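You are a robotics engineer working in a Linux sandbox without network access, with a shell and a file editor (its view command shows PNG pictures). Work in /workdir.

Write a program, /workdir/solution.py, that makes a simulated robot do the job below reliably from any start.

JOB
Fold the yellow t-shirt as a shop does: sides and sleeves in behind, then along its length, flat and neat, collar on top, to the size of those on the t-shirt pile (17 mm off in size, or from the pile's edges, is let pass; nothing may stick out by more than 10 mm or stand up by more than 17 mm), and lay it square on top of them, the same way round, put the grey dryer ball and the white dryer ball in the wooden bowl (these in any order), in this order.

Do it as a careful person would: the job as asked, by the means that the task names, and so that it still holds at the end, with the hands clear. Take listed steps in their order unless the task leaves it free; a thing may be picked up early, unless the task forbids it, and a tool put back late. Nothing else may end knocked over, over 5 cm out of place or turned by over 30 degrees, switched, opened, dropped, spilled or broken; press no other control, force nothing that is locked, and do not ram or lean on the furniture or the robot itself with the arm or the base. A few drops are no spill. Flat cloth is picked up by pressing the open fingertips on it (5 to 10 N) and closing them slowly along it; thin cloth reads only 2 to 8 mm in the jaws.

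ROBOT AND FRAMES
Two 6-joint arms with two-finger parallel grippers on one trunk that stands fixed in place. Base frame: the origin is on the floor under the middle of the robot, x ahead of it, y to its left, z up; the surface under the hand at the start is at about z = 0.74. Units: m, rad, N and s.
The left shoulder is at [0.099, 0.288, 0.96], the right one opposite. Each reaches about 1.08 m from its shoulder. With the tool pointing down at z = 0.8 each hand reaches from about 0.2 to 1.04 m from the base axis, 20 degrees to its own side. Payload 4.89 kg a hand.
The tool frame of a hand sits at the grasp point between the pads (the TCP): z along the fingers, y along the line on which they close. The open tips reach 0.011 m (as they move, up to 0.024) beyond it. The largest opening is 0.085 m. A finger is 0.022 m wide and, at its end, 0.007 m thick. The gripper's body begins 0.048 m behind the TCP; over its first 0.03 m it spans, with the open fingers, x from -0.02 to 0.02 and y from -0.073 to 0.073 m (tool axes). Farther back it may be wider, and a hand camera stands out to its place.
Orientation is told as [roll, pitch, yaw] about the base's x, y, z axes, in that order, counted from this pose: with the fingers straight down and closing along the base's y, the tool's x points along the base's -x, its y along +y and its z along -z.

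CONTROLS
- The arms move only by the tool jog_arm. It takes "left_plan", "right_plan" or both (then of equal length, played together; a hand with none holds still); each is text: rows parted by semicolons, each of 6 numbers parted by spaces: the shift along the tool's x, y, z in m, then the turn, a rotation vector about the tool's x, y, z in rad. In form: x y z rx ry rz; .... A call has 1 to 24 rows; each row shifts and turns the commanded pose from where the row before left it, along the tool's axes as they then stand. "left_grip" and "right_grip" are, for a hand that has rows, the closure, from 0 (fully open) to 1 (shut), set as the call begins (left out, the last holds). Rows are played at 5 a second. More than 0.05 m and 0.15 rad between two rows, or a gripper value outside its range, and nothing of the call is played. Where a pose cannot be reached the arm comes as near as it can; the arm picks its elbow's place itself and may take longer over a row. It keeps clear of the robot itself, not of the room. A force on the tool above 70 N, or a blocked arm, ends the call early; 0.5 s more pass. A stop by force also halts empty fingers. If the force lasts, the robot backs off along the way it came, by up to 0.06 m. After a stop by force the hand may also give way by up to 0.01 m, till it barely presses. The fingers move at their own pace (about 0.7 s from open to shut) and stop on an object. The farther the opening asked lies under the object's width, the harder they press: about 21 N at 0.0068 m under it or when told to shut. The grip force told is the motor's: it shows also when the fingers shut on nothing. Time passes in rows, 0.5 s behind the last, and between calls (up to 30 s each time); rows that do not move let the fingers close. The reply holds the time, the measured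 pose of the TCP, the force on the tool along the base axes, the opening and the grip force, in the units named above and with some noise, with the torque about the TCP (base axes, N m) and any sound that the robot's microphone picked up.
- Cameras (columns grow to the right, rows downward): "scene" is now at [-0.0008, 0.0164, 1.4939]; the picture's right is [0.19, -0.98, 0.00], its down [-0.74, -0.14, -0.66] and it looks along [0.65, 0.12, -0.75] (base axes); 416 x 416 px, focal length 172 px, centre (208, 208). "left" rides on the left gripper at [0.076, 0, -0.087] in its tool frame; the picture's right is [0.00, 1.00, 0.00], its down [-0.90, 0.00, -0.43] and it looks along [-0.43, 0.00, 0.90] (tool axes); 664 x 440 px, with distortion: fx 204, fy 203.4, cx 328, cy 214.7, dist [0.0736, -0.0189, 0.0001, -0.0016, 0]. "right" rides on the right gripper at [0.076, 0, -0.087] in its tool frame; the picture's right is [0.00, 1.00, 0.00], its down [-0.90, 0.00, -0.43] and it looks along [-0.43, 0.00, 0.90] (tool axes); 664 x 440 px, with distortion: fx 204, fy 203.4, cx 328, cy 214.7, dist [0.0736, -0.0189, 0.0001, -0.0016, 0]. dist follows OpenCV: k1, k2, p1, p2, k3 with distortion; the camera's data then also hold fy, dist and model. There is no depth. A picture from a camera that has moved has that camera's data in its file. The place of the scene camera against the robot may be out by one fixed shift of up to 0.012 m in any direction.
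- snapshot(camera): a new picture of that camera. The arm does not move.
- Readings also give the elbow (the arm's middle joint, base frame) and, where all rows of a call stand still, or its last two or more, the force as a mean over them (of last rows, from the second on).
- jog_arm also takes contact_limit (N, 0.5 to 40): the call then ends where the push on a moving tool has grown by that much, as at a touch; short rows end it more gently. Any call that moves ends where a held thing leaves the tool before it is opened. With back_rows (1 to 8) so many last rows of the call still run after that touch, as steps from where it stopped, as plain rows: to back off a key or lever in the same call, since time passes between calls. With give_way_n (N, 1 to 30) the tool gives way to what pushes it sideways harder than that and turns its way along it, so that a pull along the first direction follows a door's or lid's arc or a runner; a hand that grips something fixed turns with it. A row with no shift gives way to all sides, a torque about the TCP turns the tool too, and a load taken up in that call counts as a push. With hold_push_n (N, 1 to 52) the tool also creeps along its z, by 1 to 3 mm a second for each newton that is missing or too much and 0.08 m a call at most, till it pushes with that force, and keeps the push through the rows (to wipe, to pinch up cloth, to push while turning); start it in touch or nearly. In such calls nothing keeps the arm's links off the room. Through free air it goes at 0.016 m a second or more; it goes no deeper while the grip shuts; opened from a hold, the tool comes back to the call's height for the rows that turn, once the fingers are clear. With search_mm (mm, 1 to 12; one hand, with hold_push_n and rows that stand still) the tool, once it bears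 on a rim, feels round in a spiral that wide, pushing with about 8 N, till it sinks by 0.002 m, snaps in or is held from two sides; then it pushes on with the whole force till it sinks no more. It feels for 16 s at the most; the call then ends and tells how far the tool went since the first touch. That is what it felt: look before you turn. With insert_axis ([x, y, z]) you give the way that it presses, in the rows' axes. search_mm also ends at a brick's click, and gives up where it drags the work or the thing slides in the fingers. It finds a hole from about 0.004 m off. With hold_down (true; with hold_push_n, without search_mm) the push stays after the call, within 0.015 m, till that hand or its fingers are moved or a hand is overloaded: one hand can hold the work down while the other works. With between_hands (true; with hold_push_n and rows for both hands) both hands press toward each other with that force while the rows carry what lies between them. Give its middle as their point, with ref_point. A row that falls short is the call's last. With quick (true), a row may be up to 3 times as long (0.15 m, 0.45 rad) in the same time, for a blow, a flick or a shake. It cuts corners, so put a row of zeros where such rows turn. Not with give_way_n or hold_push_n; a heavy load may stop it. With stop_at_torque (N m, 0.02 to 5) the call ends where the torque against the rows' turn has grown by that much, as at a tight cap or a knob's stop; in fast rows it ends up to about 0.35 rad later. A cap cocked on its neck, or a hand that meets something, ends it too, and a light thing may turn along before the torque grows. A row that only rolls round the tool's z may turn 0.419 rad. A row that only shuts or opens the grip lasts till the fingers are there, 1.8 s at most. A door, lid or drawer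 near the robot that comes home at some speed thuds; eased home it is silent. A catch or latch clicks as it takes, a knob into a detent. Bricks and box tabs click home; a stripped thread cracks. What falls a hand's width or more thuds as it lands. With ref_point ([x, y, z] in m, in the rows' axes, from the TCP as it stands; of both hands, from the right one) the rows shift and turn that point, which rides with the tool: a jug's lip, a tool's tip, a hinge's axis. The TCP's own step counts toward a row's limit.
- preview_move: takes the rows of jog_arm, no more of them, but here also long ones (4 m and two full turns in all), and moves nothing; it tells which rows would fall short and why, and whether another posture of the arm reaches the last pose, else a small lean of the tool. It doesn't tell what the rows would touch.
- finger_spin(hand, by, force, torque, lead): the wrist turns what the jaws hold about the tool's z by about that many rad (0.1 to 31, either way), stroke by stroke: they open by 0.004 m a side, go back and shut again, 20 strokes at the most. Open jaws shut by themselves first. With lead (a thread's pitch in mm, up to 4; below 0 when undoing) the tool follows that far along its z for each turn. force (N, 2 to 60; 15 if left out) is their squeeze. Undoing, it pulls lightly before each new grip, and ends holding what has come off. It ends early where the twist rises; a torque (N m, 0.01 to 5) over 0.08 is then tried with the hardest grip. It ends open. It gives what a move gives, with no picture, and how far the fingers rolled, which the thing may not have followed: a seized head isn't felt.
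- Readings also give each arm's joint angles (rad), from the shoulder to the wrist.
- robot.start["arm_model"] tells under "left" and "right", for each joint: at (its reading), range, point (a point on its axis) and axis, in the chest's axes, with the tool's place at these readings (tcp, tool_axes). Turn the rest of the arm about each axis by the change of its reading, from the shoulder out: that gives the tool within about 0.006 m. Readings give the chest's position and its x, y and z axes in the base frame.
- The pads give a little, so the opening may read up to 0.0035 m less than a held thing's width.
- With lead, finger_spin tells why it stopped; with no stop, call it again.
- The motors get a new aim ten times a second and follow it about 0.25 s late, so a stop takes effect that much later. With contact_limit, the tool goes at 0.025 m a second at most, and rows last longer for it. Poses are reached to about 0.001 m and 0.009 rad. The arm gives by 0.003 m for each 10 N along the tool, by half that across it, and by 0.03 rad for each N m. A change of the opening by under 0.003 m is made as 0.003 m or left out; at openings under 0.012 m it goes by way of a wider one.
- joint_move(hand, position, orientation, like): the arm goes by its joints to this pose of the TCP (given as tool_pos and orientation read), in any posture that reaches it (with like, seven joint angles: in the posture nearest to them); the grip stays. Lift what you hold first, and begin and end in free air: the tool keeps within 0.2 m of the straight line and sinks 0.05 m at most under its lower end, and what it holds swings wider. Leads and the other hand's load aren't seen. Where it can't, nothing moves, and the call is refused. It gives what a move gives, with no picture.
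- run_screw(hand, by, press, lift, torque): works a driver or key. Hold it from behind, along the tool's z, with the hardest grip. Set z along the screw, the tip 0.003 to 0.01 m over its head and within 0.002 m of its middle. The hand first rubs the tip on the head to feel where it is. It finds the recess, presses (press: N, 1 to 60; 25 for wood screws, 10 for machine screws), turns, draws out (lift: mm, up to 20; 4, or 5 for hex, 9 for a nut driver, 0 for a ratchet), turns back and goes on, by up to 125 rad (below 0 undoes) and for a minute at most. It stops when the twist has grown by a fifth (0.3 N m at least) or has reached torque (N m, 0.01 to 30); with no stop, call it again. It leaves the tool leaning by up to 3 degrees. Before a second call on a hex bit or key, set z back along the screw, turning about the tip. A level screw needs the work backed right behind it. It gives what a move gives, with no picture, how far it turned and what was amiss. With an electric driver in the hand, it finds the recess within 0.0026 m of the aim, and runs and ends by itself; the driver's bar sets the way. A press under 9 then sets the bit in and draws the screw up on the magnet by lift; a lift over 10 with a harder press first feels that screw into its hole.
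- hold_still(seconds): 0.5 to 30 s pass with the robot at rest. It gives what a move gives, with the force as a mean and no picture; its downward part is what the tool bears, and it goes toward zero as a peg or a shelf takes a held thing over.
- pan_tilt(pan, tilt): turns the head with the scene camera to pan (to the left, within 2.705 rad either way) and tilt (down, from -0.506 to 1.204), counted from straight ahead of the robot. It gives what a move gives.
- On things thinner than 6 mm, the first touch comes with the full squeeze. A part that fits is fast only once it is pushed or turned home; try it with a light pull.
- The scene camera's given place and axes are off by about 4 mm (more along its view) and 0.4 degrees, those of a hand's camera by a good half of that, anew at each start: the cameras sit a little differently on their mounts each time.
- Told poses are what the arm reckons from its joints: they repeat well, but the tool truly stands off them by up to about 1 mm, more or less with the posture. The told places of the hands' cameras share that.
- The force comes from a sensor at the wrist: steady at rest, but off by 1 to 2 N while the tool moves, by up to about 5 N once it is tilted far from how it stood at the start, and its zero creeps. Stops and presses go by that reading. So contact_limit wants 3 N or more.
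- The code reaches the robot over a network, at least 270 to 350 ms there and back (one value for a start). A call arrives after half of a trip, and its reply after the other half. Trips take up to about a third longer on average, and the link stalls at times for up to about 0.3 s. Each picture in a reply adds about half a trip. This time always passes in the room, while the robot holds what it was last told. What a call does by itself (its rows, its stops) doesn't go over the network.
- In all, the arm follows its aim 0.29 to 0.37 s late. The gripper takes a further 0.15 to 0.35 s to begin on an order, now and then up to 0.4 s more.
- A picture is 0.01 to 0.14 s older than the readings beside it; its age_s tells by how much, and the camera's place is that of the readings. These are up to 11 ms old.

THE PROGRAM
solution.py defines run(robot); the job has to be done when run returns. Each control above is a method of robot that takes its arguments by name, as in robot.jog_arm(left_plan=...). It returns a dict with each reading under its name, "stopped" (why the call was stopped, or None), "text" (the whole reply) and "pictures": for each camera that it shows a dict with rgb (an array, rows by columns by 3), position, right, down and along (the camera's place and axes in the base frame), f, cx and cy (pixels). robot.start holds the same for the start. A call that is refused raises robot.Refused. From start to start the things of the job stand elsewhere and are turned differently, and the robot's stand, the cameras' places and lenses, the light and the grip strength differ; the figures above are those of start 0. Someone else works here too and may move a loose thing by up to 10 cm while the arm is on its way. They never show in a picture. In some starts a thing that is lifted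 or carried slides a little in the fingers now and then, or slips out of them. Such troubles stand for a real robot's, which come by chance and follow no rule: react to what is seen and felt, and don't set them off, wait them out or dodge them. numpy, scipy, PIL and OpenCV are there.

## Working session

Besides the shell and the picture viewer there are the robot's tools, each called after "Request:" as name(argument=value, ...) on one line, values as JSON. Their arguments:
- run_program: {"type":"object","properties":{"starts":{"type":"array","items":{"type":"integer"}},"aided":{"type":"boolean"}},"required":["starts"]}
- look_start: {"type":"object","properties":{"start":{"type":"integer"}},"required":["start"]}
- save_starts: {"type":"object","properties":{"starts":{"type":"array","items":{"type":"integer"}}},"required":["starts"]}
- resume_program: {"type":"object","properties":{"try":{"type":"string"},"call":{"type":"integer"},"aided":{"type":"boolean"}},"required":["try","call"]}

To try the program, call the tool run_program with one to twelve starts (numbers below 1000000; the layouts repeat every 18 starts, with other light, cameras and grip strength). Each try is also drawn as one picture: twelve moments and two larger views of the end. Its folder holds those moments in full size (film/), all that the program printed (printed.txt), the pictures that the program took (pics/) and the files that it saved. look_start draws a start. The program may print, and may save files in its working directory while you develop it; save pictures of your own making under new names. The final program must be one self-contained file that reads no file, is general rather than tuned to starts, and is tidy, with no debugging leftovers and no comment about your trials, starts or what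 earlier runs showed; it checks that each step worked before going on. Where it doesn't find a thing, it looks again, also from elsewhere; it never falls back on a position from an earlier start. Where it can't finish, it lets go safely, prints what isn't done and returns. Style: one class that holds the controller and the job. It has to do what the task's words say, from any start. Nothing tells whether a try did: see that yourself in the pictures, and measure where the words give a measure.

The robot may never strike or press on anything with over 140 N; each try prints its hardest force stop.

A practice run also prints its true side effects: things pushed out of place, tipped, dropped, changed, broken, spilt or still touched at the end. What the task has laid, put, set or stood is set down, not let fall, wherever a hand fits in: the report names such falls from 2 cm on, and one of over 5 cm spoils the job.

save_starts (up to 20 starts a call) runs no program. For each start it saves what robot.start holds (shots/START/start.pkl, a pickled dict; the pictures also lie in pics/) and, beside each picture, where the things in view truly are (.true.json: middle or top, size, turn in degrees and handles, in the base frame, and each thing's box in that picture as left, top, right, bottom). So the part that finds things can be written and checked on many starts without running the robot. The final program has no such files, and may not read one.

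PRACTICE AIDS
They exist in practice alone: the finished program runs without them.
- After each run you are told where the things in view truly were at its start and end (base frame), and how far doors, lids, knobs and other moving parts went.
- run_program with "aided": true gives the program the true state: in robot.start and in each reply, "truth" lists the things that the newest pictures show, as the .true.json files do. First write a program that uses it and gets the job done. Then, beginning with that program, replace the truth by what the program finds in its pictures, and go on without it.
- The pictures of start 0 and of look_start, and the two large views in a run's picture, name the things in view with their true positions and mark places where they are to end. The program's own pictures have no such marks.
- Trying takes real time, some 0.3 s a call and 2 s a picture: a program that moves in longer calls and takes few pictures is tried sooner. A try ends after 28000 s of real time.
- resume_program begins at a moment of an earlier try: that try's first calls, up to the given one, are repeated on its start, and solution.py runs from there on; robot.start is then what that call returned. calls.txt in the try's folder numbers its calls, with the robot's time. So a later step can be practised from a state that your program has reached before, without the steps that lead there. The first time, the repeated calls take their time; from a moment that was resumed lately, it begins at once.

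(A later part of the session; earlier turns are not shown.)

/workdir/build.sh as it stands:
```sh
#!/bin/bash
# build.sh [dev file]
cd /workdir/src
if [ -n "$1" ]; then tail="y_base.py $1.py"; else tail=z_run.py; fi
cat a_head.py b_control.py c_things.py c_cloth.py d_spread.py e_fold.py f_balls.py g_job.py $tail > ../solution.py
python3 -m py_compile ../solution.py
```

```bash
cd /workdir/src; wc -l *.py; cat build.sh; cat a_head.py
```

```text
  161 a_head.py
  310 b_control.py
  207 c_cloth.py
  139 c_things.py
  172 d_spread.py
  150 e_fold.py
  123 f_balls.py
   58 g_job.py
   15 p_probe.py
    2 x_layouts.py
   39 y_base.py
   17 y_exp.py
    4 z_run.py
 1397 total
"""Fold the yellow t-shirt, lay it on the pile, and put the two dryer balls in the bowl."""
import contextlib
import itertools
from collections import namedtuple
from types import SimpleNamespace

import cv2
import numpy as np
from scipy.spatial import cKDTree
from scipy.spatial.transform import Rotation

HANDS = ('left', 'right')
UP = np.array([0.0, 0.0, 1.0])
AHEAD, LEFT = np.array([1.0, 0.0]), np.array([0.0, 1.0])
TOOL_DOWN = np.diag([-1.0, 1.0, -1.0])
TIP = 0.024             # the shut fingertips lie this far beyond the TCP
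JAW = 0.085             # largest opening
GATHER = 0.04           # opening with which cloth is pinched up
CELL = 0.0015           # pixel size of the top views
TABLE_DEPTH = 0.76
FIT_LIMIT = 0.017       # how far the folded shirt may be off the pile
PILE_HEIGHT, PILE_HALF = 0.042, np.array([0.1145, 0.0945])
BOWL_HEIGHT, BOWL_RADIUS, BOWL_FLOOR = 0.046, 0.071, 0.006
BALLS, BALL_RADIUS = ('first ball', 'second ball'), 0.025
BALL_GRIP, BALL_LOOSE = 0.04, 0.06      # openings that hold a ball and that let it go
BALL_DEPTH = 0.007      # a held ball's middle lies this far beyond the TCP
RAISE = np.array([0, 0, 0.11, 0, 0, 0])     # from a pose at a ball to the one over it

# One half of the flat shirt's outline, as (across from the middle, up from the hem).
HEM, ARMPIT, CUFF_LOW, CUFF_TOP = (0.156, 0.0), (0.157, 0.272), (0.203, 0.268), (0.247, 0.350)
SHOULDER, NECK_POINT = (0.135, 0.408), (0.052, 0.452)
LENGTH = NECK_POINT[1]
HALF_PATTERN = np.array([HEM, ARMPIT, CUFF_LOW, CUFF_TOP, SHOULDER, (0.066, 0.438), NECK_POINT, (0.028, 0.436)])


def dot(a, b):
    return (a * b).sum(-1)


def norm(v):
    return np.linalg.norm(v, axis=-1)


def unit(v):
    v = np.asarray(v, float)
    return v / np.maximum(norm(v), 1e-9)[..., None]


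def left_of(v):
    """A plane vector turned a quarter turn anticlockwise."""
    return np.stack([-v[..., 1], v[..., 0]], -1)


def angle_of(v):
    return np.arctan2(v[..., 1], v[..., 0])


def heading(angle):
    return np.stack([np.cos(angle), np.sin(angle)], -1)


def wrapped(angle, period=2 * np.pi):
    return (angle + period / 2) % period - period / 2


def resampled(loop, step):
    """Evenly spaced points round a closed polygon, anticlockwise, and their outward normals."""
    loop = np.asarray(loop, float)
    if dot(left_of(loop), np.roll(loop, -1, 0)).sum() < 0:
        loop = loop[::-1]
    loop = np.vstack([loop, loop[:1]])
    run = np.r_[0, np.cumsum(norm(np.diff(loop, axis=0)))]
    at = np.linspace(0, run[-1], max(int(run[-1] / step), 8), endpoint=False)
    points = np.c_[np.interp(at, run, loop[:, 0]), np.interp(at, run, loop[:, 1])]
    return points, -left_of(unit(np.roll(points, -2, 0) - np.roll(points, 2, 0)))


def capsule_gap(first, second):
    """Least distance between two sets of capsules (one end, other end, radius), for each pose."""
    p, d = first[0][:, :, None], (first[1] - first[0])[:, :, None]
    q, e = second[0][:, None], (second[1] - second[0])[:, None]
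    r = p - q
    a, b, c, f, g = dot(d, d) + 1e-9, dot(d, e), dot(d, r), dot(e, r), dot(e, e) + 1e-9
    s = np.clip((b * f - c * g) / np.maximum(a * g - b * b, 1e-12), 0, 1)
    t = np.clip((b * s + f) / g, 0, 1)
    s = np.clip((b * t - c) / a, 0, 1)
    return (norm(r + s[..., None] * d - t[..., None] * e) - first[2][:, None] - second[2]).min((1, 2))


def project(picture, points):
    """Pixel places of points in a picture; far outside it for those the lens cannot show."""
    offset = np.asarray(points, float) - picture['position']
    depth = offset @ picture['along']
    x, y = (offset @ picture[axis] / np.maximum(depth, 1e-3) for axis in ('right', 'down'))
    r2 = x * x + y * y
    k1, k2, p1, p2, k3 = picture['dist'] if picture.get('dist') is not None else np.zeros(5)
    gain = 1 + r2 * (k1 + r2 * (k2 + r2 * k3))
    column = (x * gain + 2 * p1 * x * y + p2 * (r2 + 2 * x * x)) * picture['f'] + picture['cx'] - 0.5
    row = (y * gain + p1 * (r2 + 2 * y * y) + 2 * p2 * x * y) * picture.get('fy', picture['f']) + picture['cy'] - 0.5
    return np.where(((depth > 0.01) & (r2 < 4.2))[..., None], np.stack([column, row], -1), -1e4)


def sample(field, picture, points):
    """A picture's field at a table of points; NaN where they are out of view or behind the fingers."""
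    column, row = project(picture, points).astype(np.float32).transpose(2, 0, 1)
    clear = (column > 0) & (column < field.shape[1] - 1) & (row > 0) & (row < picture['cy'] + 0.16 * picture['f'])
    values = cv2.remap(field.astype(np.float32), column, row, cv2.INTER_LINEAR)
    values[~clear] = np.nan
    return values


def warmth(picture):
    """How much redder than blue each pixel is, which light and shade hardly change."""
    level = np.log(cv2.GaussianBlur(picture['rgb'].astype(np.float32), (0, 0), 0.8) + 4)
    return level[..., 0] - level[..., 2]


def hsv(picture):
    return cv2.split(cv2.cvtColor(cv2.GaussianBlur(picture['rgb'], (0, 0), 0.7), cv2.COLOR_RGB2HSV))


def level_grid(low, high, step, z):
    """Points on a level rectangle, in rows along x and columns along y."""
    xs, ys = (np.arange(a, b, step) for a, b in zip(low, high))
    return np.stack(np.meshgrid(xs, ys, [z], indexing='ij'), -1)[:, :, 0]


def ring(middle, radius, count=8):
    """Points on a circle round one place, or round each of several."""
    return (np.atleast_2d(middle)[:, None] + radius * heading(np.arange(count) * 2 * np.pi / count)).reshape(-1, 2)


def distance_to(thing, points):
    """How far points in the table's plane lie outside a thing."""
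    offset = (points - thing.middle) @ np.array([thing.axis, left_of(thing.axis)]).T
    return norm(np.maximum(np.abs(offset) - thing.half, 0)) - thing.radius


def box_corners(thing):
    return thing.middle + ([[1, 1], [1, -1], [-1, -1], [-1, 1]] * thing.half) @ [thing.axis, left_of(thing.axis)]


# A hand's pose is (x, y, height of the fingertips' lowest corner, yaw, lean x, lean y); the lean
# points to the side to which the wrist is tipped and is as long as the angle.
LEANS = np.vstack([np.zeros((1, 2))] + [size * heading(np.arange(12) * np.pi / 6)
                                        for size in (0.12, 0.25, 0.4, 0.55, 0.7, 0.85, 1.0, 1.2, 1.4)])
# A straight move: goals by hand, length of a row, the fingers' opening, still rows at its end,
# and whether the goals must be met as given or may be leant to bring them within reach.
Leg = namedtuple('Leg', 'goals step opening rest exact', defaults=(0, False))
# A pinch: where, the line on which the fingers close, and the hand's lean.
Pinch = namedtuple('Pinch', 'point across lean', defaults=(np.zeros(2),))
# A station of pinched cloth: a point for each pinch, height over the table (for all or for each),
# turn and lean since the pinch, and then as for a leg.
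Station = namedtuple('Station', 'points height turn lean step opening rest',
                     defaults=(0.0, np.zeros(2), 0.045, 0.0, 0))
# Something on the table: a box with rounded sides.
Thing = namedtuple('Thing', 'middle axis half radius top')


class Halted(Exception):
    """A step could not be carried out."""cat: build.sh: No such file or directory
```

```bash
cd /workdir/src; cat b_control.py
```

```text
class ShirtJob:
    """Drives both arms and their cameras, and does the job with them."""

    def __init__(self, robot):
        self.robot, self.reply = robot, robot.start
        self.table = 0.74
        self.bounds = np.array([[0.2, -0.9], [0.95, 0.3]])      # of the table; cautious till it is seen
        self.things, self.failures = {}, 0
        self.spread_place = self.fold_place = self.bowl_home = None
        self.arms = {hand: self.read_arm(hand) for hand in HANDS}
        self.opening = dict.fromkeys(HANDS, JAW)
        self.aim, self.frame = dict.fromkeys(HANDS, np.zeros(6)), {}
        self.take_measured_poses()
        self.pattern, self.pattern_normals = resampled(np.vstack([HALF_PATTERN, HALF_PATTERN[::-1] * [-1, 1]]), 0.003)
        grid = np.stack(np.meshgrid(np.arange(-120, 121), np.arange(-45, 196), indexing='ij'), -1) * 0.004
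        self.nearest_in_pattern = cKDTree(self.pattern).query(grid)[1]

    # ---- Model of the arms ----

    def read_arm(self, hand):
        """Link lengths of an arm, and the place and axes of its camera in the tool frame."""
        start = self.robot.start
        model, picture = start['arm_model'][hand], start['pictures'][hand]
        point, axis = np.add(model['point'], start['chest position']), np.array(model['axis'])
        tcp, axes = self.measured_frame(hand)
        return SimpleNamespace(
            base=point[0], offset=(point[6] - point[0]) @ axis[1], link=abs((point[6] - point[5]) @ axis[5]),
            upper=norm(np.cross(point[3] - point[1], axis[1])), fore=norm(np.cross(point[4] - point[3], axis[1])),
            tool=abs((np.add(model['tcp'], start['chest position']) - point[5]) @ axis[6]),
            camera=(picture['position'] - tcp) @ axes,
            camera_axes=np.array([picture[name] for name in ('right', 'down', 'along')]) @ axes)

    @staticmethod
    def fingertip(opening):
        """An outer corner of a fingertip, in the tool frame."""
        return [0.011, opening / 2 + 0.007, np.interp(opening, [0.025, 0.042, 0.059, JAW], [TIP, 0.022, 0.019, 0.0107])]

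    def finger_drop(self, axes, opening):
        """How far the fingertips' lowest corner lies below the TCP."""
        return np.abs(axes[..., 2, :]) @ self.fingertip(opening)

    def frames(self, poses, opening):
        """TCP positions and tool axes of poses."""
        poses = np.atleast_2d(poses)
        lean = Rotation.from_rotvec(np.c_[left_of(poses[:, 4:]), np.zeros(len(poses))])
        axes = (lean * Rotation.from_rotvec(poses[:, 3:4] * UP)).as_matrix() @ TOOL_DOWN
        return np.c_[poses[:, :2] - TIP * axes[:, :2, 2], poses[:, 2] + self.finger_drop(axes, opening)], axes

    def measured_frame(self, hand):
        axes = Rotation.from_euler('xyz', self.reply[hand + '_orientation']).as_matrix() @ TOOL_DOWN
        return np.array(self.reply[hand + '_tool_pos'], float), axes

    def take_measured_poses(self):
        for hand in HANDS:
            tcp, axes = self.frame[hand] = self.measured_frame(hand)
            lean = -unit(axes[:2, 2]) * np.arccos(min(-axes[2, 2], 1.0))
            yaw = angle_of(Rotation.from_rotvec([*left_of(-lean), 0]).apply(-axes[:, 0]))
            yaw = self.aim[hand][3] + wrapped(yaw - self.aim[hand][3])
            self.aim[hand] = np.r_[tcp[:2] + TIP * axes[:2, 2], tcp[2] - self.finger_drop(axes, self.opening[hand]),
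                                   yaw, lean]

    def posture(self, hand, poses, opening):
        """For each pose: the least margin to the arm's limits and the room, and the arm's capsules."""
        arm, poses = self.arms[hand], np.atleast_2d(poses)
        tcp, axes = self.frames(poses, opening)
        x, y, z = axes.transpose(2, 0, 1)
        wrist = tcp - arm.tool * z
        out = (wrist - arm.base)[:, :2]
        swing = angle_of(out) - np.arcsin(arm.offset / np.maximum(norm(out), abs(arm.offset) + 1e-6))
        along = np.c_[heading(swing), np.zeros(len(poses))]
        beside = np.cross(UP, along)
        link = unit(np.cross(z, beside))
        knee = wrist - arm.link * link
        fore_end = knee - arm.offset * beside
        far, high = dot(fore_end - arm.base, along), fore_end[:, 2] - arm.base[2]
        span = np.hypot(far, high)
        lift = np.arctan2(high, far) + np.arccos(
            np.clip((arm.upper ** 2 + span ** 2 - arm.fore ** 2) / (2 * arm.upper * span), -1, 1))
        elbow = arm.base + arm.upper * (np.cos(lift)[:, None] * along + np.sin(lift)[:, None] * UP)
        roll = np.arctan2(dot(np.cross(link, x), z), -dot(link, x))
        inner, base = arm.offset * beside, np.broadcast_to(arm.base, tcp.shape)
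        capsules = (
            np.stack([wrist - 0.02 * z, tcp - 0.05 * z, tcp - 0.065 * z - 0.05 * y, tcp - 0.095 * z, knee,
                      fore_end - 0.15 * inner, elbow, elbow, base + inner, base - 0.15 * UP], 1),
            np.stack([tcp - 0.11 * z, tcp + 0.01 * z, tcp - 0.065 * z + 0.05 * y, tcp + 0.08 * x - 0.095 * z, wrist,
                      knee, fore_end, elbow + 1.2 * inner, elbow + inner, base], 1),
            np.array([0.048, 0.025, 0.025, 0.03, 0.048, 0.048, 0.05, 0.09, 0.09, 0.10]))
        own_hand, shoulder = ([capsules[0][:, part], capsules[1][:, part], capsules[2][part]] for part in (slice(5), slice(8, 10)))
        stand = norm(np.maximum(own_hand[1][..., ::2] - [0.17, 0.80], 0)) - own_hand[2]
        walls = self.bounds[1] + [-0.01, 0.3] - np.maximum(capsules[0], capsules[1])[..., :2] - capsules[2][:, None]
        margins = [arm.upper + arm.fore - span - 0.012, capsule_gap(own_hand, shoulder) - 0.012, stand.min(1) - 0.015,
                   0.1 * (2.85 - np.abs(roll)), 2.0 - np.abs(poses[:, 3] - swing - roll),
                   0.1 * (0.9 - np.abs(dot(z, beside))), 1.6 - norm(poses[:, 4:]), walls.min((1, 2)),
                   self.room_margin(tcp, axes, opening, np.stack([wrist, knee, fore_end], 1))]
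        return np.min(margins, 0), capsules

    def room_margin(self, tcp, axes, opening, joints):
        """How far a hand and its wrist joints stay off the table and the things on it."""
        quarter = np.array([self.fingertip(opening), [0.011, opening / 2 + 0.018, -0.015],
                            [0.02, 0.052 + opening / 4, -0.048], [0.03, 0.072, -0.078], [0.04, 0.04, -0.12]])
        hull = np.vstack([(quarter[:, None] * [[1, 1, 1], [1, -1, 1], [-1, 1, 1], [-1, -1, 1]]).reshape(-1, 3),
                          [[0.1, 0.025, -0.07], [0.1, -0.025, -0.07]]])
        points = np.concatenate([tcp[:, None] + hull @ axes.transpose(0, 2, 1), joints], 1)
        above = np.r_[np.full(8, -0.012), np.full(14, 0.005), np.full(3, 0.06)]
        aside = np.r_[np.zeros(22), np.full(3, 0.06)]
        margin = points[..., 2] - self.table - above
        for thing in self.things.values():
            beside = distance_to(thing, points[..., :2]) - aside
            margin = np.minimum(margin, np.maximum(beside, points[..., 2] - thing.top - above))
        return margin.min(1)

    # ---- Planning ----

    def settle(self, wanted, before, opening, leant=None, leans=None):
        """The least further leans that make the wanted poses possible for both arms at once."""
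        options = []
        for hand in HANDS:
            extra = np.zeros((1, 2)) if hand not in wanted else leans[hand] if leans else LEANS
            poses = wanted.get(hand, before[hand]) + np.c_[np.zeros((len(extra), 4)), extra]
            margin, capsules = self.posture(hand, poses, opening)
            cost = dot(extra, extra) + (0.5 * norm(extra - leant[hand]) ** 2 if leant and hand in wanted else 0)
            options.append((poses, np.where((margin > 0.004) | (hand not in wanted), cost, np.inf), capsules))
        (left, left_cost, left_parts), (right, right_cost, right_parts) = options
        total = left_cost[:, None] + right_cost
        order = np.argsort(total, axis=None)[:min(np.isfinite(total).sum(), 2500)]
        for batch in np.split(order, [1, 40, 300, 1000]):
            i, j = np.unravel_index(batch, total.shape)
            apart = capsule_gap((left_parts[0][i], left_parts[1][i], left_parts[2]),
                                (right_parts[0][j], right_parts[1][j], right_parts[2])) > 0.02
            if apart.any():
                i, j = i[apart][0], j[apart][0]
                return {'left': left[i], 'right': right[j]}, total[i, j]
        return None, np.inf

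    def plan(self, legs, start):
        """Rows of poses for each leg, and a cost for the leaning they need; (None, inf) if impossible."""
        now, wanted, leant = dict(start), dict(start), dict.fromkeys(HANDS, np.zeros(2))
        planned, cost = [], 0.0
        for leg in legs:
            change = {hand: goal - wanted[hand] for hand, goal in leg.goals.items()}
            parts = int(max(norm(c[:3]) + 0.15 * norm(c[3:]) for c in change.values()) / 0.12) + 1
            keys = [now]
            for part in range(1, parts + 1):
                on_way = {hand: wanted[hand] + change[hand] * part / parts for hand in change}
                if leg.exact and part == parts:
                    key = {**now, **on_way}
                else:
                    key, extra = self.settle(on_way, now, leg.opening, leant)
                    if key is None:
                        return None, np.inf
                    cost += extra / parts
                leant.update({hand: (key[hand] - on_way[hand])[4:] for hand in change})
                keys.append(key)
            wanted.update(leg.goals)
            now = keys[-1]
            rows = self.rows_through(keys, leg)
            if not self.is_clear(rows, leg, keys[0]):
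                return None, np.inf
            planned.append((rows, leg.opening))
        return planned, cost

    @staticmethod
    def rows_through(keys, leg):
        """Evenly timed poses along a line of key poses, for the hands that the leg moves."""
        lines = {hand: np.array([key[hand] for key in keys]) for hand in leg.goals}
        turn_per_row = np.clip(3 * leg.step, 0.13, 0.38)
        steps = [np.diff(line, axis=0) for line in lines.values()]
        times = np.max([np.maximum(norm(s[:, :3]) / leg.step, norm(s[:, 3:]) / turn_per_row) for s in steps], 0)
        times = np.r_[0, np.cumsum(times + 1e-6)]
        count = int(np.ceil(times[-1]))
        at = np.r_[np.arange(1, count + 1) / count, np.ones(leg.rest)] * times[-1]
        return {hand: np.stack([np.interp(at, times, column) for column in line.T], 1) for hand, line in lines.items()}

    def is_clear(self, rows, leg, start):
        """Whether rows keep within the limits, or at least get no worse than the pose they begin at."""
        count = len(next(iter(rows.values())))
        capsules = []
        for hand in HANDS:
            poses = np.vstack([start[hand], rows.get(hand, np.tile(start[hand], (count, 1)))])
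            margin, parts = self.posture(hand, poses, leg.opening)
            if margin[1:].min() < min(-0.006, margin[0] - 0.002):
                return False
            capsules.append(parts)
        gaps = capsule_gap(*capsules)
        return gaps[1:].min() >= min(0.008, gaps[0] - 0.002)

    def parked(self, hand, places):
        """A wanted pose on the hand's own side of some places, out of the other's way and view."""
        side, places = np.sign(self.arms[hand].base[1]), np.atleast_2d(places)
        y = side * np.clip((side * places[:, 1]).max() + 0.5, 0.15, min(0.65, (side * self.bounds[:, 1]).max() - 0.1))
        return np.array([np.clip(places[:, 0].min(), 0.45, 0.6), y, self.table + 0.25, 0, 0, 0])

    def route(self, goals, opening):
        """A plan that takes the hands through free air to these poses, or None."""
        def raised(poses):
            return {hand: np.r_[pose[:2], max(pose[2], self.table + 0.2), pose[3:]] for hand, pose in poses.items()}

        def legs(*stops):
            return [Leg(stop, 0.12, opening, 0, all(stop[hand] is goals.get(hand) for hand in stop)) for stop in stops]

        home = {hand: np.r_[0.5, self.arms[hand].base[1], self.table + 0.3, 0, 0, 0] for hand in goals}
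        ways = [legs(goals), legs(raised({hand: self.aim[hand] for hand in goals}), raised(goals), goals)]
        for order in itertools.permutations(goals):
            ways.append(legs(*[{hand: goals[hand]} for hand in order]))
        ways.append(legs(home, raised(goals), goals))
        for order in itertools.permutations(goals):
            ways.append(legs(home, *[stop for hand in order for stop in (raised({hand: goals[hand]}), {hand: goals[hand]})]))
        return next(filter(None, (self.plan(way, self.aim)[0] for way in ways)), None)

    # ---- Moving ----

    def play(self, planned, **options):
        """Play planned legs, as few calls as the rows and openings allow. Raises Halted at a stop."""
        for opening, group in itertools.groupby(planned, key=lambda leg: leg[1]):
            group = [rows for rows, _ in group]
            lines = {hand: [self.aim[hand]] for hand in HANDS if any(hand in rows for rows in group)}
            for rows in group:
                count = len(next(iter(rows.values())))
                for hand, line in lines.items():
                    line.extend(rows.get(hand, [line[-1]] * count))
            total = len(next(iter(lines.values()))) - 1
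            for chunk in np.array_split(np.arange(1, total + 1), -(-total // 24)):
                self.jog({hand: np.array(line)[chunk] for hand, line in lines.items()}, opening, options)

    def jog(self, rows, opening, options):
        arguments = dict(options)
        for hand, poses in rows.items():
            tcp, axes = self.frames(poses, opening)
            tcp, axes = np.vstack([self.frame[hand][0], tcp]), np.concatenate([self.frame[hand][1][None], axes])
            back = axes[:-1].transpose(0, 2, 1)
            shifts = (back @ np.diff(tcp, axis=0)[..., None])[..., 0]
            turns = Rotation.from_matrix(back @ axes[1:]).as_rotvec()
            arguments[hand + '_plan'] = '; '.join(' '.join('%.5f' % v for v in row) for row in np.c_[shifts, turns])
            if norm(shifts).max() > 0.0495 or norm(turns).max() > 0.149:
                arguments['quick'] = True
            if opening != self.opening[hand]:
                arguments[hand + '_grip'] = self.closure(opening)
            self.aim[hand], self.frame[hand], self.opening[hand] = poses[-1], (tcp[-1], axes[-1]), opening
        self.reply = self.robot.jog_arm(**arguments)
        if self.reply['stopped'] or 'short by' in self.reply['text']:
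            self.take_measured_poses()
            raise Halted(self.reply['stopped'] or 'a pose was out of reach')

    def travel(self, goals, opening):
        """Take hands through free air to poses and let them come to rest. False if there is no way."""
        way = goals and self.route(goals, opening)
        if way:
            self.play(way + [({hand: pose[None] for hand, pose in goals.items()}, opening)])
        return bool(way)

    def reach(self, hand, pose, opening):
        """Take one hand to a pose, with the other hand parked out of its way. False if there is no way."""
        other = HANDS[hand == 'left']
        goals = self.settle({other: self.parked(other, pose[:2])}, {**self.aim, hand: pose}, opening)[0]
        return self.travel(goals, opening)

    @staticmethod
    def closure(opening):
        return float(np.clip(1 - opening / JAW, 0, 1))

    def shift(self, hands, by, step, opening, rest=0, **options):
        """Move hands straight by a shift (one for all, or one for each hand), as they are turned."""
        goals = {hand: self.aim[hand] + np.r_[by[hand] if isinstance(by, dict) else by, 0, 0, 0] for hand in hands}
        self.play([(self.rows_through([self.aim, goals], Leg(goals, step, opening, rest)), opening)], **options)

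    def push_up(self, hand):
        return self.reply[hand + '_wrist_force'][2]

    # ---- Looking ----

    def turned_poses(self, yaws, opening):
        """Poses at the origin for these yaws and all moderate leans, with their TCPs and tool axes."""
        poses = np.array([np.r_[0, 0, 0, yaw, lean] for yaw in yaws for lean in LEANS[:61]])
        return poses, *self.frames(poses, opening)

    def view_poses(self, hand, region, opening):
        """Poses from which a hand's camera sees all points of a region clear of its fingers, with their costs."""
        arm = self.arms[hand]
        middle = np.r_[(region.min(0) + region.max(0)) / 2, self.table]
        turns, tcp, axes = self.turned_poses(np.arange(-8, 9) * np.pi / 8, opening)
        camera_axes = arm.camera_axes @ axes.transpose(0, 2, 1)
        sight = unit(camera_axes[:, 2] - 0.33 * camera_axes[:, 1])
        found = []
        for distance in np.arange(0.24, 0.8, 0.04):
            camera = middle - distance * sight
            seen = (np.c_[region, np.full(len(region), self.table)] - camera[:, None]) @ camera_axes.transpose(0, 2, 1)
            across, down = seen[..., 0] / seen[..., 2], seen[..., 1] / seen[..., 2]
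            good = (np.abs(across) < 1.2) & (down > -0.96) & (down < (0.13 if opening == JAW else -0.03)) & (seen[..., 2] > 0)
            poses = np.c_[camera - axes @ arm.camera - tcp, turns[:, 3:]]
            cost = distance + 0.8 * norm(sight[:, :2]) ** 2 + 0.03 * np.abs(poses[:, 3] - self.aim[hand][3])
            found.append(np.c_[poses, cost][good.all(1) & (poses[:, 2] > self.table + 0.13)])
        found = np.vstack(found)
        found = found[np.argsort(found[:, 6])[:2500]]
        return found[self.posture(hand, found[:, :6], opening)[0] > 0.01] if len(found) else found

    def look(self, region, hands=HANDS, opening=JAW):
        """Take a picture of a region of the table, with the other hand out of the way."""
        region = cv2.convexHull(np.float32(region))[:, 0].astype(float)
        on_left = region[:, 1].mean() > self.bounds[:, 1].mean() + 0.2
        options = [(option[6] + 0.3 * ((hand == 'left') != on_left), hand, option[:6])
                   for hand in hands for option in self.view_poses(hand, region, opening)[:60:4]]
        for _, hand, pose in sorted(options, key=lambda option: option[0]):
            if self.reach(hand, pose, opening):
                return self.picture(hand)
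        raise Halted('no camera can be brought over the place')

    def picture(self, hand):
        return self.robot.snapshot(camera=hand)['pictures'][hand]
```

```bash
cd /workdir/src; cat c_cloth.py
```

```text
    # ---- Seeing the shirt ----

    def shirt_in(self, picture, middle, half=0.5):
        """The yellow shirt's outline in a picture, or None."""
        hue, saturation, value = hsv(picture)
        height = self.surface(middle) + (0.015 if self.surface(middle) else 0.005)
        shirt = self.patch(picture, (hue >= 20) & (hue <= 38) & (saturation > 95) & (value > 50), middle, half, height)
        if shirt:
            red = ((hue < 11) | (hue > 172)) & (saturation > 110) & (value > 70)
            shirt.shows_print = np.nansum(sample(red, picture, shirt.points[None, ::4])) * 4 * CELL ** 2 > 0.0006
        return shirt

    def see_shirt(self, expected, margin=0.025):
        """The shirt's whole outline, looked for round the expected points, and then farther out."""
        for _ in range(4):
            region = ring(expected, margin)
            shirt = self.shirt_in(self.look(region), region.mean(0))
            if shirt and shirt.whole:
                return shirt
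            expected, margin = (shirt.edge[::4], 0.07) if shirt else (expected, margin + 0.06)
        raise Halted('the yellow t-shirt is not in sight')

    @staticmethod
    def corners(edge, reach=8):
        """Indices of an outline's convex corners, and the directions in which they point."""
        back, forth = unit(edge - np.roll(edge, reach, 0)), unit(np.roll(edge, -reach, 0) - edge)
        bend = np.arctan2(dot(left_of(back), forth), dot(back, forth))
        peak = (bend > min(0.5, bend.max() - 1e-6)) & (bend >= np.max([np.roll(bend, k) for k in range(-reach, reach + 1)], 0))
        return np.flatnonzero(peak), unit(back - forth)[peak]

    def fit_pattern(self, shirt):
        """Lay the flat shirt's pattern, a little sheared if need be, on as much of the outline as it matches.

        Adds place (pattern point -> table), score (about the matched length) and miss (for each pattern point).
        """
        maps = []
        for (i, own), (j, its), extra in itertools.product(zip(*self.corners(shirt.edge)), zip(*self.corners(self.pattern)),
                                                           (-0.4, -0.13, 0.13, 0.4)):
            x = heading(angle_of(its) - angle_of(own) + extra)
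            turn = np.array([x, left_of(x)])
            maps.append(np.vstack([turn, self.pattern[j] - (shirt.edge[i] - shirt.middle) @ turn]))
        maps, normals = np.array(maps), shirt.normals[::3]
        points = np.c_[shirt.edge[::3] - shirt.middle, np.ones(len(normals))]
        for width in np.r_[np.geomspace(0.04, 0.01, 12), np.full(4, 0.01)]:
            at = points @ maps
            cell = np.clip(np.rint(at / 0.004).astype(int) + [120, 45], 0, 240)
            near = self.nearest_in_pattern[cell[..., 0], cell[..., 1]]
            off, way = at - self.pattern[near], self.pattern_normals[near]
            weight = np.exp(-dot(off, off) / width ** 2) * (dot(normals @ maps[:, :2], way) > 0.75)
            x = unit(maps[:, 0] - left_of(maps[:, 1]))
            strain = (maps[:, :2] - np.stack([x, left_of(x)], 1)).reshape(-1, 4)
            score = 0.009 * (weight.sum(1) - 2 * (dot(off, way) > 0.025).sum(1)) - 2 * dot(strain, strain)
            slopes = (points[:, :, None] * way[:, :, None]).reshape(len(maps), -1, 6)
            weighted = (slopes * weight[..., None]).transpose(0, 2, 1)
            pull = weighted @ dot(off, way)[..., None] + 0.03 * np.c_[strain, np.zeros((len(maps), 2))][..., None]
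            maps = maps - np.linalg.solve(weighted @ slopes + np.diag([0.03] * 4 + [0.3] * 2), pull).reshape(-1, 3, 2)
            maps = maps[np.argsort(-score)[:max(len(maps) * 4 // 5, 4)]]
        back, origin = np.linalg.inv(maps[0, :2]), maps[0, 2]
        shirt.place = lambda point: shirt.middle + (np.asarray(point) - origin) @ back
        shirt.score, shirt.across, shirt.along = score.max(), unit(back[0]), unit(back[1])
        shirt.miss = cKDTree(shirt.edge).query(shirt.place(self.pattern))[0]
        return shirt

    def shows(self, shirt, point, radius=0.05):
        """The share of the pattern round one of its points that the outline matches."""
        return (shirt.miss[norm(self.pattern - point) < radius] < 0.012).mean()

    @staticmethod
    def edge_along(shirt, point, way):
        """The place nearest to a point where the outline crosses the line from it along a direction."""
        offset = shirt.edge - point
        rank = np.abs(offset @ left_of(way)) + 0.02 * np.abs(offset @ way) + (shirt.normals @ way < 0.1)
        return point + way * (offset[rank.argmin()] @ way)

    def tip_pinch(self, shirt, index):
        """A pinch just inside a tip of the outline, closing across it; deeper in after pinches that failed."""
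        tip, depth = shirt.edge[index], 0.02 + 0.012 * (self.failures % 3)
        inward = unit(shirt.edge[norm(shirt.edge - tip) < 0.04].mean(0) - tip - 0.002 * shirt.normals[index])
        return Pinch(tip + depth * inward, left_of(inward))

    # ---- Handling cloth ----

    def plan_handling(self, pinches, stations, opening):
        """The best choice of hands and wrist turns for pinching cloth and taking it along stations."""
        best = None
        for hands, flips in itertools.product(itertools.permutations(HANDS, len(pinches)),
                                              itertools.product((0, np.pi), repeat=len(pinches))):
            wanted, leans = {}, {}
            for hand, pinch, flip in zip(hands, pinches, flips):
                outward = angle_of(pinch.point - self.arms[hand].base[:2])
                yaw = outward + wrapped(angle_of(pinch.across) - np.pi / 2 + flip - outward)
                wanted[hand] = np.r_[pinch.point, self.table + self.surface(pinch.point), yaw, pinch.lean]
                leans[hand] = np.arange(-7, 8)[:, None] * 0.1 * left_of(pinch.across)
            for hand in set(HANDS) - set(hands):
                wanted[hand], leans[hand] = self.parked(hand, np.vstack([s.points for s in stations])), LEANS
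            down, cost = self.settle(wanted, self.aim, opening, leans=leans)
            if down is None:
                continue
            cost = 4 * cost + 0.01 * sum(abs(wanted[hand][3] - self.aim[hand][3]) for hand in hands)
            cost += sum(max(-np.sign(self.arms[hand].base[1]) * down[hand][1] - 0.1, 0) for hand in hands)
            if cost > (best.cost if best else 1e3):
                continue
            legs = [Leg({hand: np.r_[point, self.table + height, down[hand][3] + s.turn,
                                     down[hand][4:] @ [heading(s.turn), left_of(heading(s.turn))] + s.lean]
                         for hand, point, height in zip(hands, s.points, np.broadcast_to(s.height, len(hands)))},
                        s.step, s.opening, s.rest) for s in stations]
            carry, extra = self.plan(legs, down)
            if cost + extra >= (best.cost if best else 1e3):
                continue
            over = self.settle({hand: down[hand] + [0, 0, 0.09, 0, 0, 0] for hand in hands}, down, opening)[0]
            way = over and self.route(over, opening)
            descent = way and self.plan([Leg({hand: down[hand] + [0, 0, 0.02, 0, 0, 0] for hand in hands},
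                                             0.045, opening, 2, True)], over)[0]
            if descent:
                best = SimpleNamespace(cost=cost + extra, hands=hands, approach=way + descent, carry=carry, opening=opening)
        return best

    def best_handling(self, options, opening=GATHER, thickness=0.002):
        """The best of some options (drawback, pinches, stations), which come by rising drawback; None if none will do."""
        best = None
        for drawback, pinches, stations in options:
            if best and best.cost < drawback + 1.0:
                break
            handling = self.plan_handling(pinches, stations, opening)
            if handling and (best is None or handling.cost + drawback < best.cost):
                best, best.cost, best.thickness = handling, handling.cost + drawback, thickness
        return best

    def surface(self, point):
        """Height over the table of what cloth lies on at a point."""
        pile = self.things.get('pile')
        return PILE_HEIGHT if pile and distance_to(pile, point) <= 0 else 0.0

    def pinch_up(self, handling):
        """Press the open fingertips on the cloth and shut them along it."""
        hands, opening = handling.hands, handling.opening
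        self.play(handling.approach)
        zero = {hand: self.push_up(hand) for hand in hands}
        floor = {hand: self.aim[hand][2] - 0.0212 for hand in hands}

        def toward(push):
            """The shifts that bring the hands to this push, short of pressing on what the cloth lies on."""
            return {hand: [0, 0, max((self.push_up(hand) - zero[hand] - push) * 0.0003, floor[hand] - self.aim[hand][2])]
                    for hand in hands}

        self.shift(hands, [0, 0, handling.thickness - 0.0215], 0.01, opening, rest=2)
        for _ in range(6):
            if all(-0.0011 < by[2] < 0.0016 for by in toward(6.5).values()):
                break
            self.shift(hands, toward(6.5), 0.01, opening, rest=2)
        self.shift(hands, toward(9), 0.007, 0.0, rest=3)
        if min(self.reply[hand + '_grip_width'] for hand in hands) < 0.0012:
            raise Halted('the fingers shut on nothing')

    def handle(self, handling):
        """Pinch, carry and let go as planned. False if there is no plan or the cloth had to be put down."""
        if handling is None:
            return False
        try:
            self.pinch_up(handling)
            self.play(handling.carry)
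            self.failures = 0
            return True
        except Halted as reason:
            self.failures += 1
            print('Handling the shirt was broken off:', reason)
            self.put_down()
            return False

    def put_down(self):
        """Lower whatever the hands hold to what lies below, let go and lift the hands clear."""
        holding = [hand for hand in HANDS if self.opening[hand] == 0]
        low = [hand for hand in HANDS if hand in holding or self.aim[hand][2] < self.table + 0.1]
        for hands, height, opening in ((holding, 0.03, 0.0), (holding, 0.03, GATHER), (low, 0.14, GATHER)):
            goals = {hand: np.r_[self.aim[hand][:2], self.table + self.surface(self.aim[hand][:2]) + height, self.aim[hand][3:]]
                     for hand in hands}
            try:
                self.play(goals and self.plan([Leg(goals, 0.045, opening, 2)], self.aim)[0] or [])
            except Halted:
                continue

    @staticmethod
    def lay_stations(held, ends, way, length, drag=0.06, tilt=0.4, surface=0.0, turn=0.0):
        """Stations that lift cloth till it hangs free and lay it out behind the hands as they go one way."""
        held, ends = np.asarray(held), np.asarray(ends)
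        spread, end_spread = held - held.mean(0), ends - ends.mean(0)
        if len(held) > 1:
            turn = wrapped(angle_of(end_spread[0]) - angle_of(spread[0]))
        hang = ends.mean(0) - way * (length + drag)

        def on_way(share):
            size = norm(spread) + share * (norm(end_spread) - norm(spread))
            return held.mean(0) + share * (hang - held.mean(0)) + size[:, None] * heading(angle_of(spread) + share * turn)

        top = surface + length + 0.015
        return [Station(held, 0.04 + surface), Station(on_way(0.25), 0.75 * top, 0.25 * turn, step=0.06),
                Station(on_way(0.6), top, 0.6 * turn, step=0.06), Station(on_way(1.0), top, turn, step=0.06, rest=2),
                Station(ends - 0.05 * way, surface + 0.045, turn, tilt * way),
                Station(ends, surface + 0.004, turn, tilt * way, 0.03)]

    @staticmethod
    def leave_stations(last, way, opening=0.024, back=0.035, rise=0.004):
        """Stations that open the fingers and draw them off the cloth's edge, which they stroke flat."""
        last = last._replace(opening=opening, step=0.02)
        clear = last._replace(points=last.points + back * way, height=last.height + rise)
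        return [last._replace(rest=2), clear, clear._replace(height=last.height + 0.1, step=0.045)]
```

```bash
cd /workdir/src; cat d_spread.py
```

```text
    # ---- Making room ----

    def slide(self, name, goal, strokes, opening):
        """Slide a thing to a goal along the first of some strokes that a hand can follow.

        A stroke's points are: place, height, the line between the fingers, lean, length of a row.
        """
        thing = self.things.pop(name)
        try:
            for stroke, hand, flip in itertools.product(strokes, HANDS[::-1] if name == 'pile' else HANDS, (0, 1)):
                turn = wrapped(angle_of(stroke[0][2]) + (flip - 0.5) * np.pi)
                legs = [Leg({hand: np.r_[place, self.table + height, turn + wrapped(angle_of(line) - angle_of(stroke[0][2])), lean]},
                            step, opening, 0, True) for place, height, line, lean, step in stroke]
                start = {other: self.parked(other, [thing.middle, goal.middle]) for other in HANDS} | legs[0].goals
                planned = self.plan(legs[1:], start)[0]
                if planned and self.reach(hand, start[hand], opening):
                    self.play(planned)
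                    thing = thing._replace(middle=goal.middle, axis=goal.axis)
                    return
            raise Halted('the %s is out of reach' % name)
        finally:
            self.things[name] = thing

    def push_pile(self, goal):
        """Push the pile sideways, with the open fingertips against its lowest shirt."""
        pile = self.things['pile']
        side = np.sign(left_of(pile.axis) @ (goal.middle - pile.middle))
        line = [(pile, 0.03, 0.1, 0.1), (pile, 0.03, 0.004, 0.03), (goal, 0.0, 0.004, 0.015),
                (goal, 0.03, 0.006, 0.03), (goal, 0.04, 0.13, 0.04)]
        self.slide('pile', goal, [[(at.middle - side * left_of(at.axis) * (at.half[1] + gap), height, at.axis,
                                    -lean * side * left_of(at.axis), step) for at, gap, height, step in line]
                                  for lean in (0.45, 0.3)], JAW)

    def draw_bowl(self, goal):
        """Draw the empty bowl along the table, with the fingers spread in it, till it is seen at a place."""
        for _ in range(4):
            self.see('bowl', self.bowl_in, 0.1)
            bowl = self.things['bowl']
            if norm(goal - bowl.middle) < 0.02:
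                return
            way = unit(goal - bowl.middle)
            line = [(bowl.middle, 0.12, 0.1), (bowl.middle, 0.016, 0.03), (goal + 0.016 * way, 0.016, 0.015),
                    (goal, 0.016, 0.02), (goal, 0.12, 0.04)]
            self.slide('bowl', bowl._replace(middle=goal), [[(place, height, way, -lean * unit(goal - self.arms['left'].base[:2]), step)
                                                             for place, height, step in line] for lean in (0, 0.2)], BALL_LOOSE)
        raise Halted('the bowl could not be moved')

    def best_place(self, outline):
        """Where the near end of a flat shirt of this outline is to lie: clear of pile and bowl, and well in reach."""
        (front, right), (_, left) = self.bounds
        near = max(front + 0.03, 0.28)
        places = level_grid((near, right + 0.3), (near + 0.11, left - 0.3), 0.01, 0)[..., :2].reshape(-1, 2)
        points = places[:, None] + np.vstack([outline * [1, share] for share in (1, 0.5, 0)])
        room = np.min([distance_to(self.things[name], points).min(1) for name in ('pile', 'bowl')], 0)
        return places[np.argmax(8 * np.minimum(room, 0.035) - 0.6 * np.abs(places[:, 1]) - places[:, 0])]

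    def make_room(self):
        """Choose where to spread and to fold the shirt, and clear these places.

        A bowl that crowds them out of the left arm's reach is drawn aside.
        """
        collar_ahead = self.pattern[::6, ::-1]
        if self.best_place(collar_ahead)[1] < -0.2 and self.bowl_home is None:
            self.bowl_home = self.things['bowl'].middle
            self.draw_bowl(np.array([self.bowl_home[0], self.bounds[1, 1] - 0.13]))
        self.spread_place, self.fold_place = map(self.best_place, (collar_ahead, [LENGTH, 0] - collar_ahead))
        zones = [Thing(place + 0.24 * AHEAD, AHEAD, np.array([0.26, width]), 0.05, self.table)
                 for place, width in ((self.spread_place, 0.23), (self.fold_place, 0.16))]
        for name in BALLS:
            if min(distance_to(zone, self.things[name].middle) for zone in zones) < BALL_RADIUS:
                self.move_ball(name, self.hands_for(name)[:1], zones)

    # ---- Spreading the shirt ----

    def drag_out(self, shirt):
        """Lift the shirt by a tip of its outline and lay it out long across the work place."""
        corners = self.corners(shirt.edge)[0]
        end, way = np.array([max(self.bounds[0, 0] + 0.18, 0.4), self.spread_place[1] + 0.3]), unit([-0.12, 1])

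        def options():
            for rank, index in enumerate(corners[np.argsort(-(shirt.edge[corners] @ [0.7, -0.7]))]):
                tip = self.tip_pinch(shirt, index)
                for turn, short in itertools.product((0, 0.5, -0.5, 1.0, -1.0, 1.57), (0, 0.08)):
                    pinch = tip._replace(across=heading(angle_of(tip.across) + turn))
                    stations = self.lay_stations([pinch.point], [end - short * way], way, 0.42, 0.04, 0.0)
                    stations[0] = stations[0]._replace(height=0.08)
                    stations[1] = stations[1]._replace(points=[pinch.point], height=0.36)
                    stations[-1] = stations[-1]._replace(height=0.015)
                    yield 10 * rank + 2 * abs(turn), [pinch], stations + self.leave_stations(stations[-1], way, 0.035, 0.02, 0.03)

        return self.best_handling(options()), np.array([end + 0.03 * way, *(end - 0.42 * way + np.outer([0.13, -0.13], AHEAD))])

    def lay_forward(self, pinches, stretch):
        """Lift the shirt at two pinches and lay it out with them at the far side, level with each other."""
        held, length = np.array([pinch.point for pinch in pinches]), 0.31
        apart = np.outer([0.5, -0.5], LEFT) * np.sign(held[0, 1] - held[1, 1]) * (norm(held[0] - held[1]) + stretch)

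        def options():
            for rank, (x, drag) in enumerate(itertools.product((length, length - 0.05, length - 0.1), (0.06, 0.0, -0.06))):
                stations = self.lay_stations(held, self.spread_place + x * AHEAD + apart, AHEAD, length, drag)
                yield 1.5 * rank, pinches, stations + self.leave_stations(stations[-1], AHEAD, 0.03, 0.025, 0.02)

        return self.best_handling(options()), self.spread_place + [[-0.03, 0.2], [-0.03, -0.2], [0.33, 0.25], [0.33, -0.25]]

    def lay_by_ends(self, shirt):
        first = shirt.edge[:, 1].argmax()
        ends = first, norm(shirt.edge - shirt.edge[first]).argmax()
        return self.lay_forward([self.tip_pinch(shirt, index) for index in ends], 0.01)

    def lay_by_sleeves(self, shirt, side):
        """Lay the shirt out by the sleeve that lies open and the tip of its outline opposite to it."""
        sleeve = norm(shirt.edge - shirt.place([side * (CUFF_TOP[0] + 0.01), CUFF_TOP[1] + 0.005])).argmin()
        opposite = np.argmax(shirt.edge @ unit(shirt.place([-side * 0.2, 0.3]) - shirt.place([side * 0.2, 0.33])))
        pinches = [self.tip_pinch(shirt, index) for index in (sleeve, opposite)]
        across = left_of(unit(pinches[0].point - pinches[1].point))
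        return self.lay_forward([pinch._replace(across=across) for pinch in pinches], 0.015)

    def lay_by_hem(self, shirt, turn_over):
        """Lift the shirt by the corners of its hem and lay it out, collar near if the wrists can turn so far."""
        pinches = []
        for side in (1, -1):
            out = side * shirt.across
            point = self.edge_along(shirt, shirt.place([side * 0.136, 0.02]), out) - 0.02 * out
            pinches.append(Pinch(self.edge_along(shirt, point, -shirt.along) + 0.016 * shirt.along, shirt.along))
        held, face = np.array([pinch.point for pinch in pinches]), -1 if turn_over else 1
        span = np.clip(2 * HEM[0] - 0.038, norm(held[0] - held[1]), norm(held[0] - held[1]) + 0.015)
        ways = [(-AHEAD, self.fold_place + LENGTH * AHEAD)] + [(side * LEFT, self.spread_place + [0.22, -side * 0.22]) for side in (1, -1)]

        def options():
            for rank, (along, hem) in enumerate(ways):
                if face * shirt.along @ along < -0.45:
                    continue
                ends = hem + 0.03 * along - np.outer([0.5, -0.5], left_of(along)) * face * span
                for drag in (0.06, 0.03, 0.0, -0.03):
                    stations = self.lay_stations(held, ends, -along, 0.43, drag)
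                    yield 30 * bool(rank) - 60 * drag, pinches, stations + self.leave_stations(stations[-1], -along)

        return self.best_handling(options()), self.fold_place + [LENGTH, 0] - self.pattern[::8, ::-1]

    def spread(self, expected):
        """Lay the shirt out again and again till it lies flat, front down and collar near."""
        done = []
        for _ in range(16):
            shirt = self.fit_pattern(self.see_shirt(expected))
            hem, neck, sleeves = ([self.shows(shirt, (side * v, u), radius) for side in (1, -1)]
                                  for v, u, radius in ((*HEM, 0.08), (*NECK_POINT, 0.05), (0.2, 0.31, 0.09)))
            flat = shirt.score > 0.9 and shirt.area > 0.125
            self.note('fit %.2f hem %.2f neck %.2f sleeves %s area %.3f print %d along %.0f' % (shirt.score, min(hem), min(neck), np.round(sleeves, 2), shirt.area, shirt.shows_print, np.degrees(angle_of(shirt.along))))
            neat = min(hem + neck) > (0.5 if done[-2:] == ['hem'] * 2 else 0.72)
            if flat and neat and not shirt.shows_print and shirt.along @ AHEAD < -0.96:
                return shirt
            steps = {}
            if (flat or shirt.score > 0.6 and min(hem) > 0.7) and done[-4:] != ['hem'] * 4:
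                steps['hem'] = lambda: self.lay_by_hem(shirt, shirt.shows_print or not flat and shirt.along @ AHEAD > 0)
            if shirt.score > 0.5 and shirt.area > 0.07 and max(sleeves) > 0.7 and done[-2:] != ['sleeves'] * 2:
                steps['sleeves'] = lambda: self.lay_by_sleeves(shirt, (1, -1)[np.argmax(sleeves)])
            if done[-1:] == ['drag'] and self.failures < 3:
                steps['ends'] = lambda: self.lay_by_ends(shirt)
            steps['drag'] = lambda: self.drag_out(shirt)
            for name, step in steps.items():
                handling, expected = step()
                self.note(name, handling and handling.cost)
                if handling:
                    break
            else:
                raise Halted('the shirt is out of reach')
            if self.handle(handling):
                done.append(name)
            else:
                expected = np.vstack([expected, shirt.edge[::8]])
        raise Halted('the shirt could not be spread flat')
```

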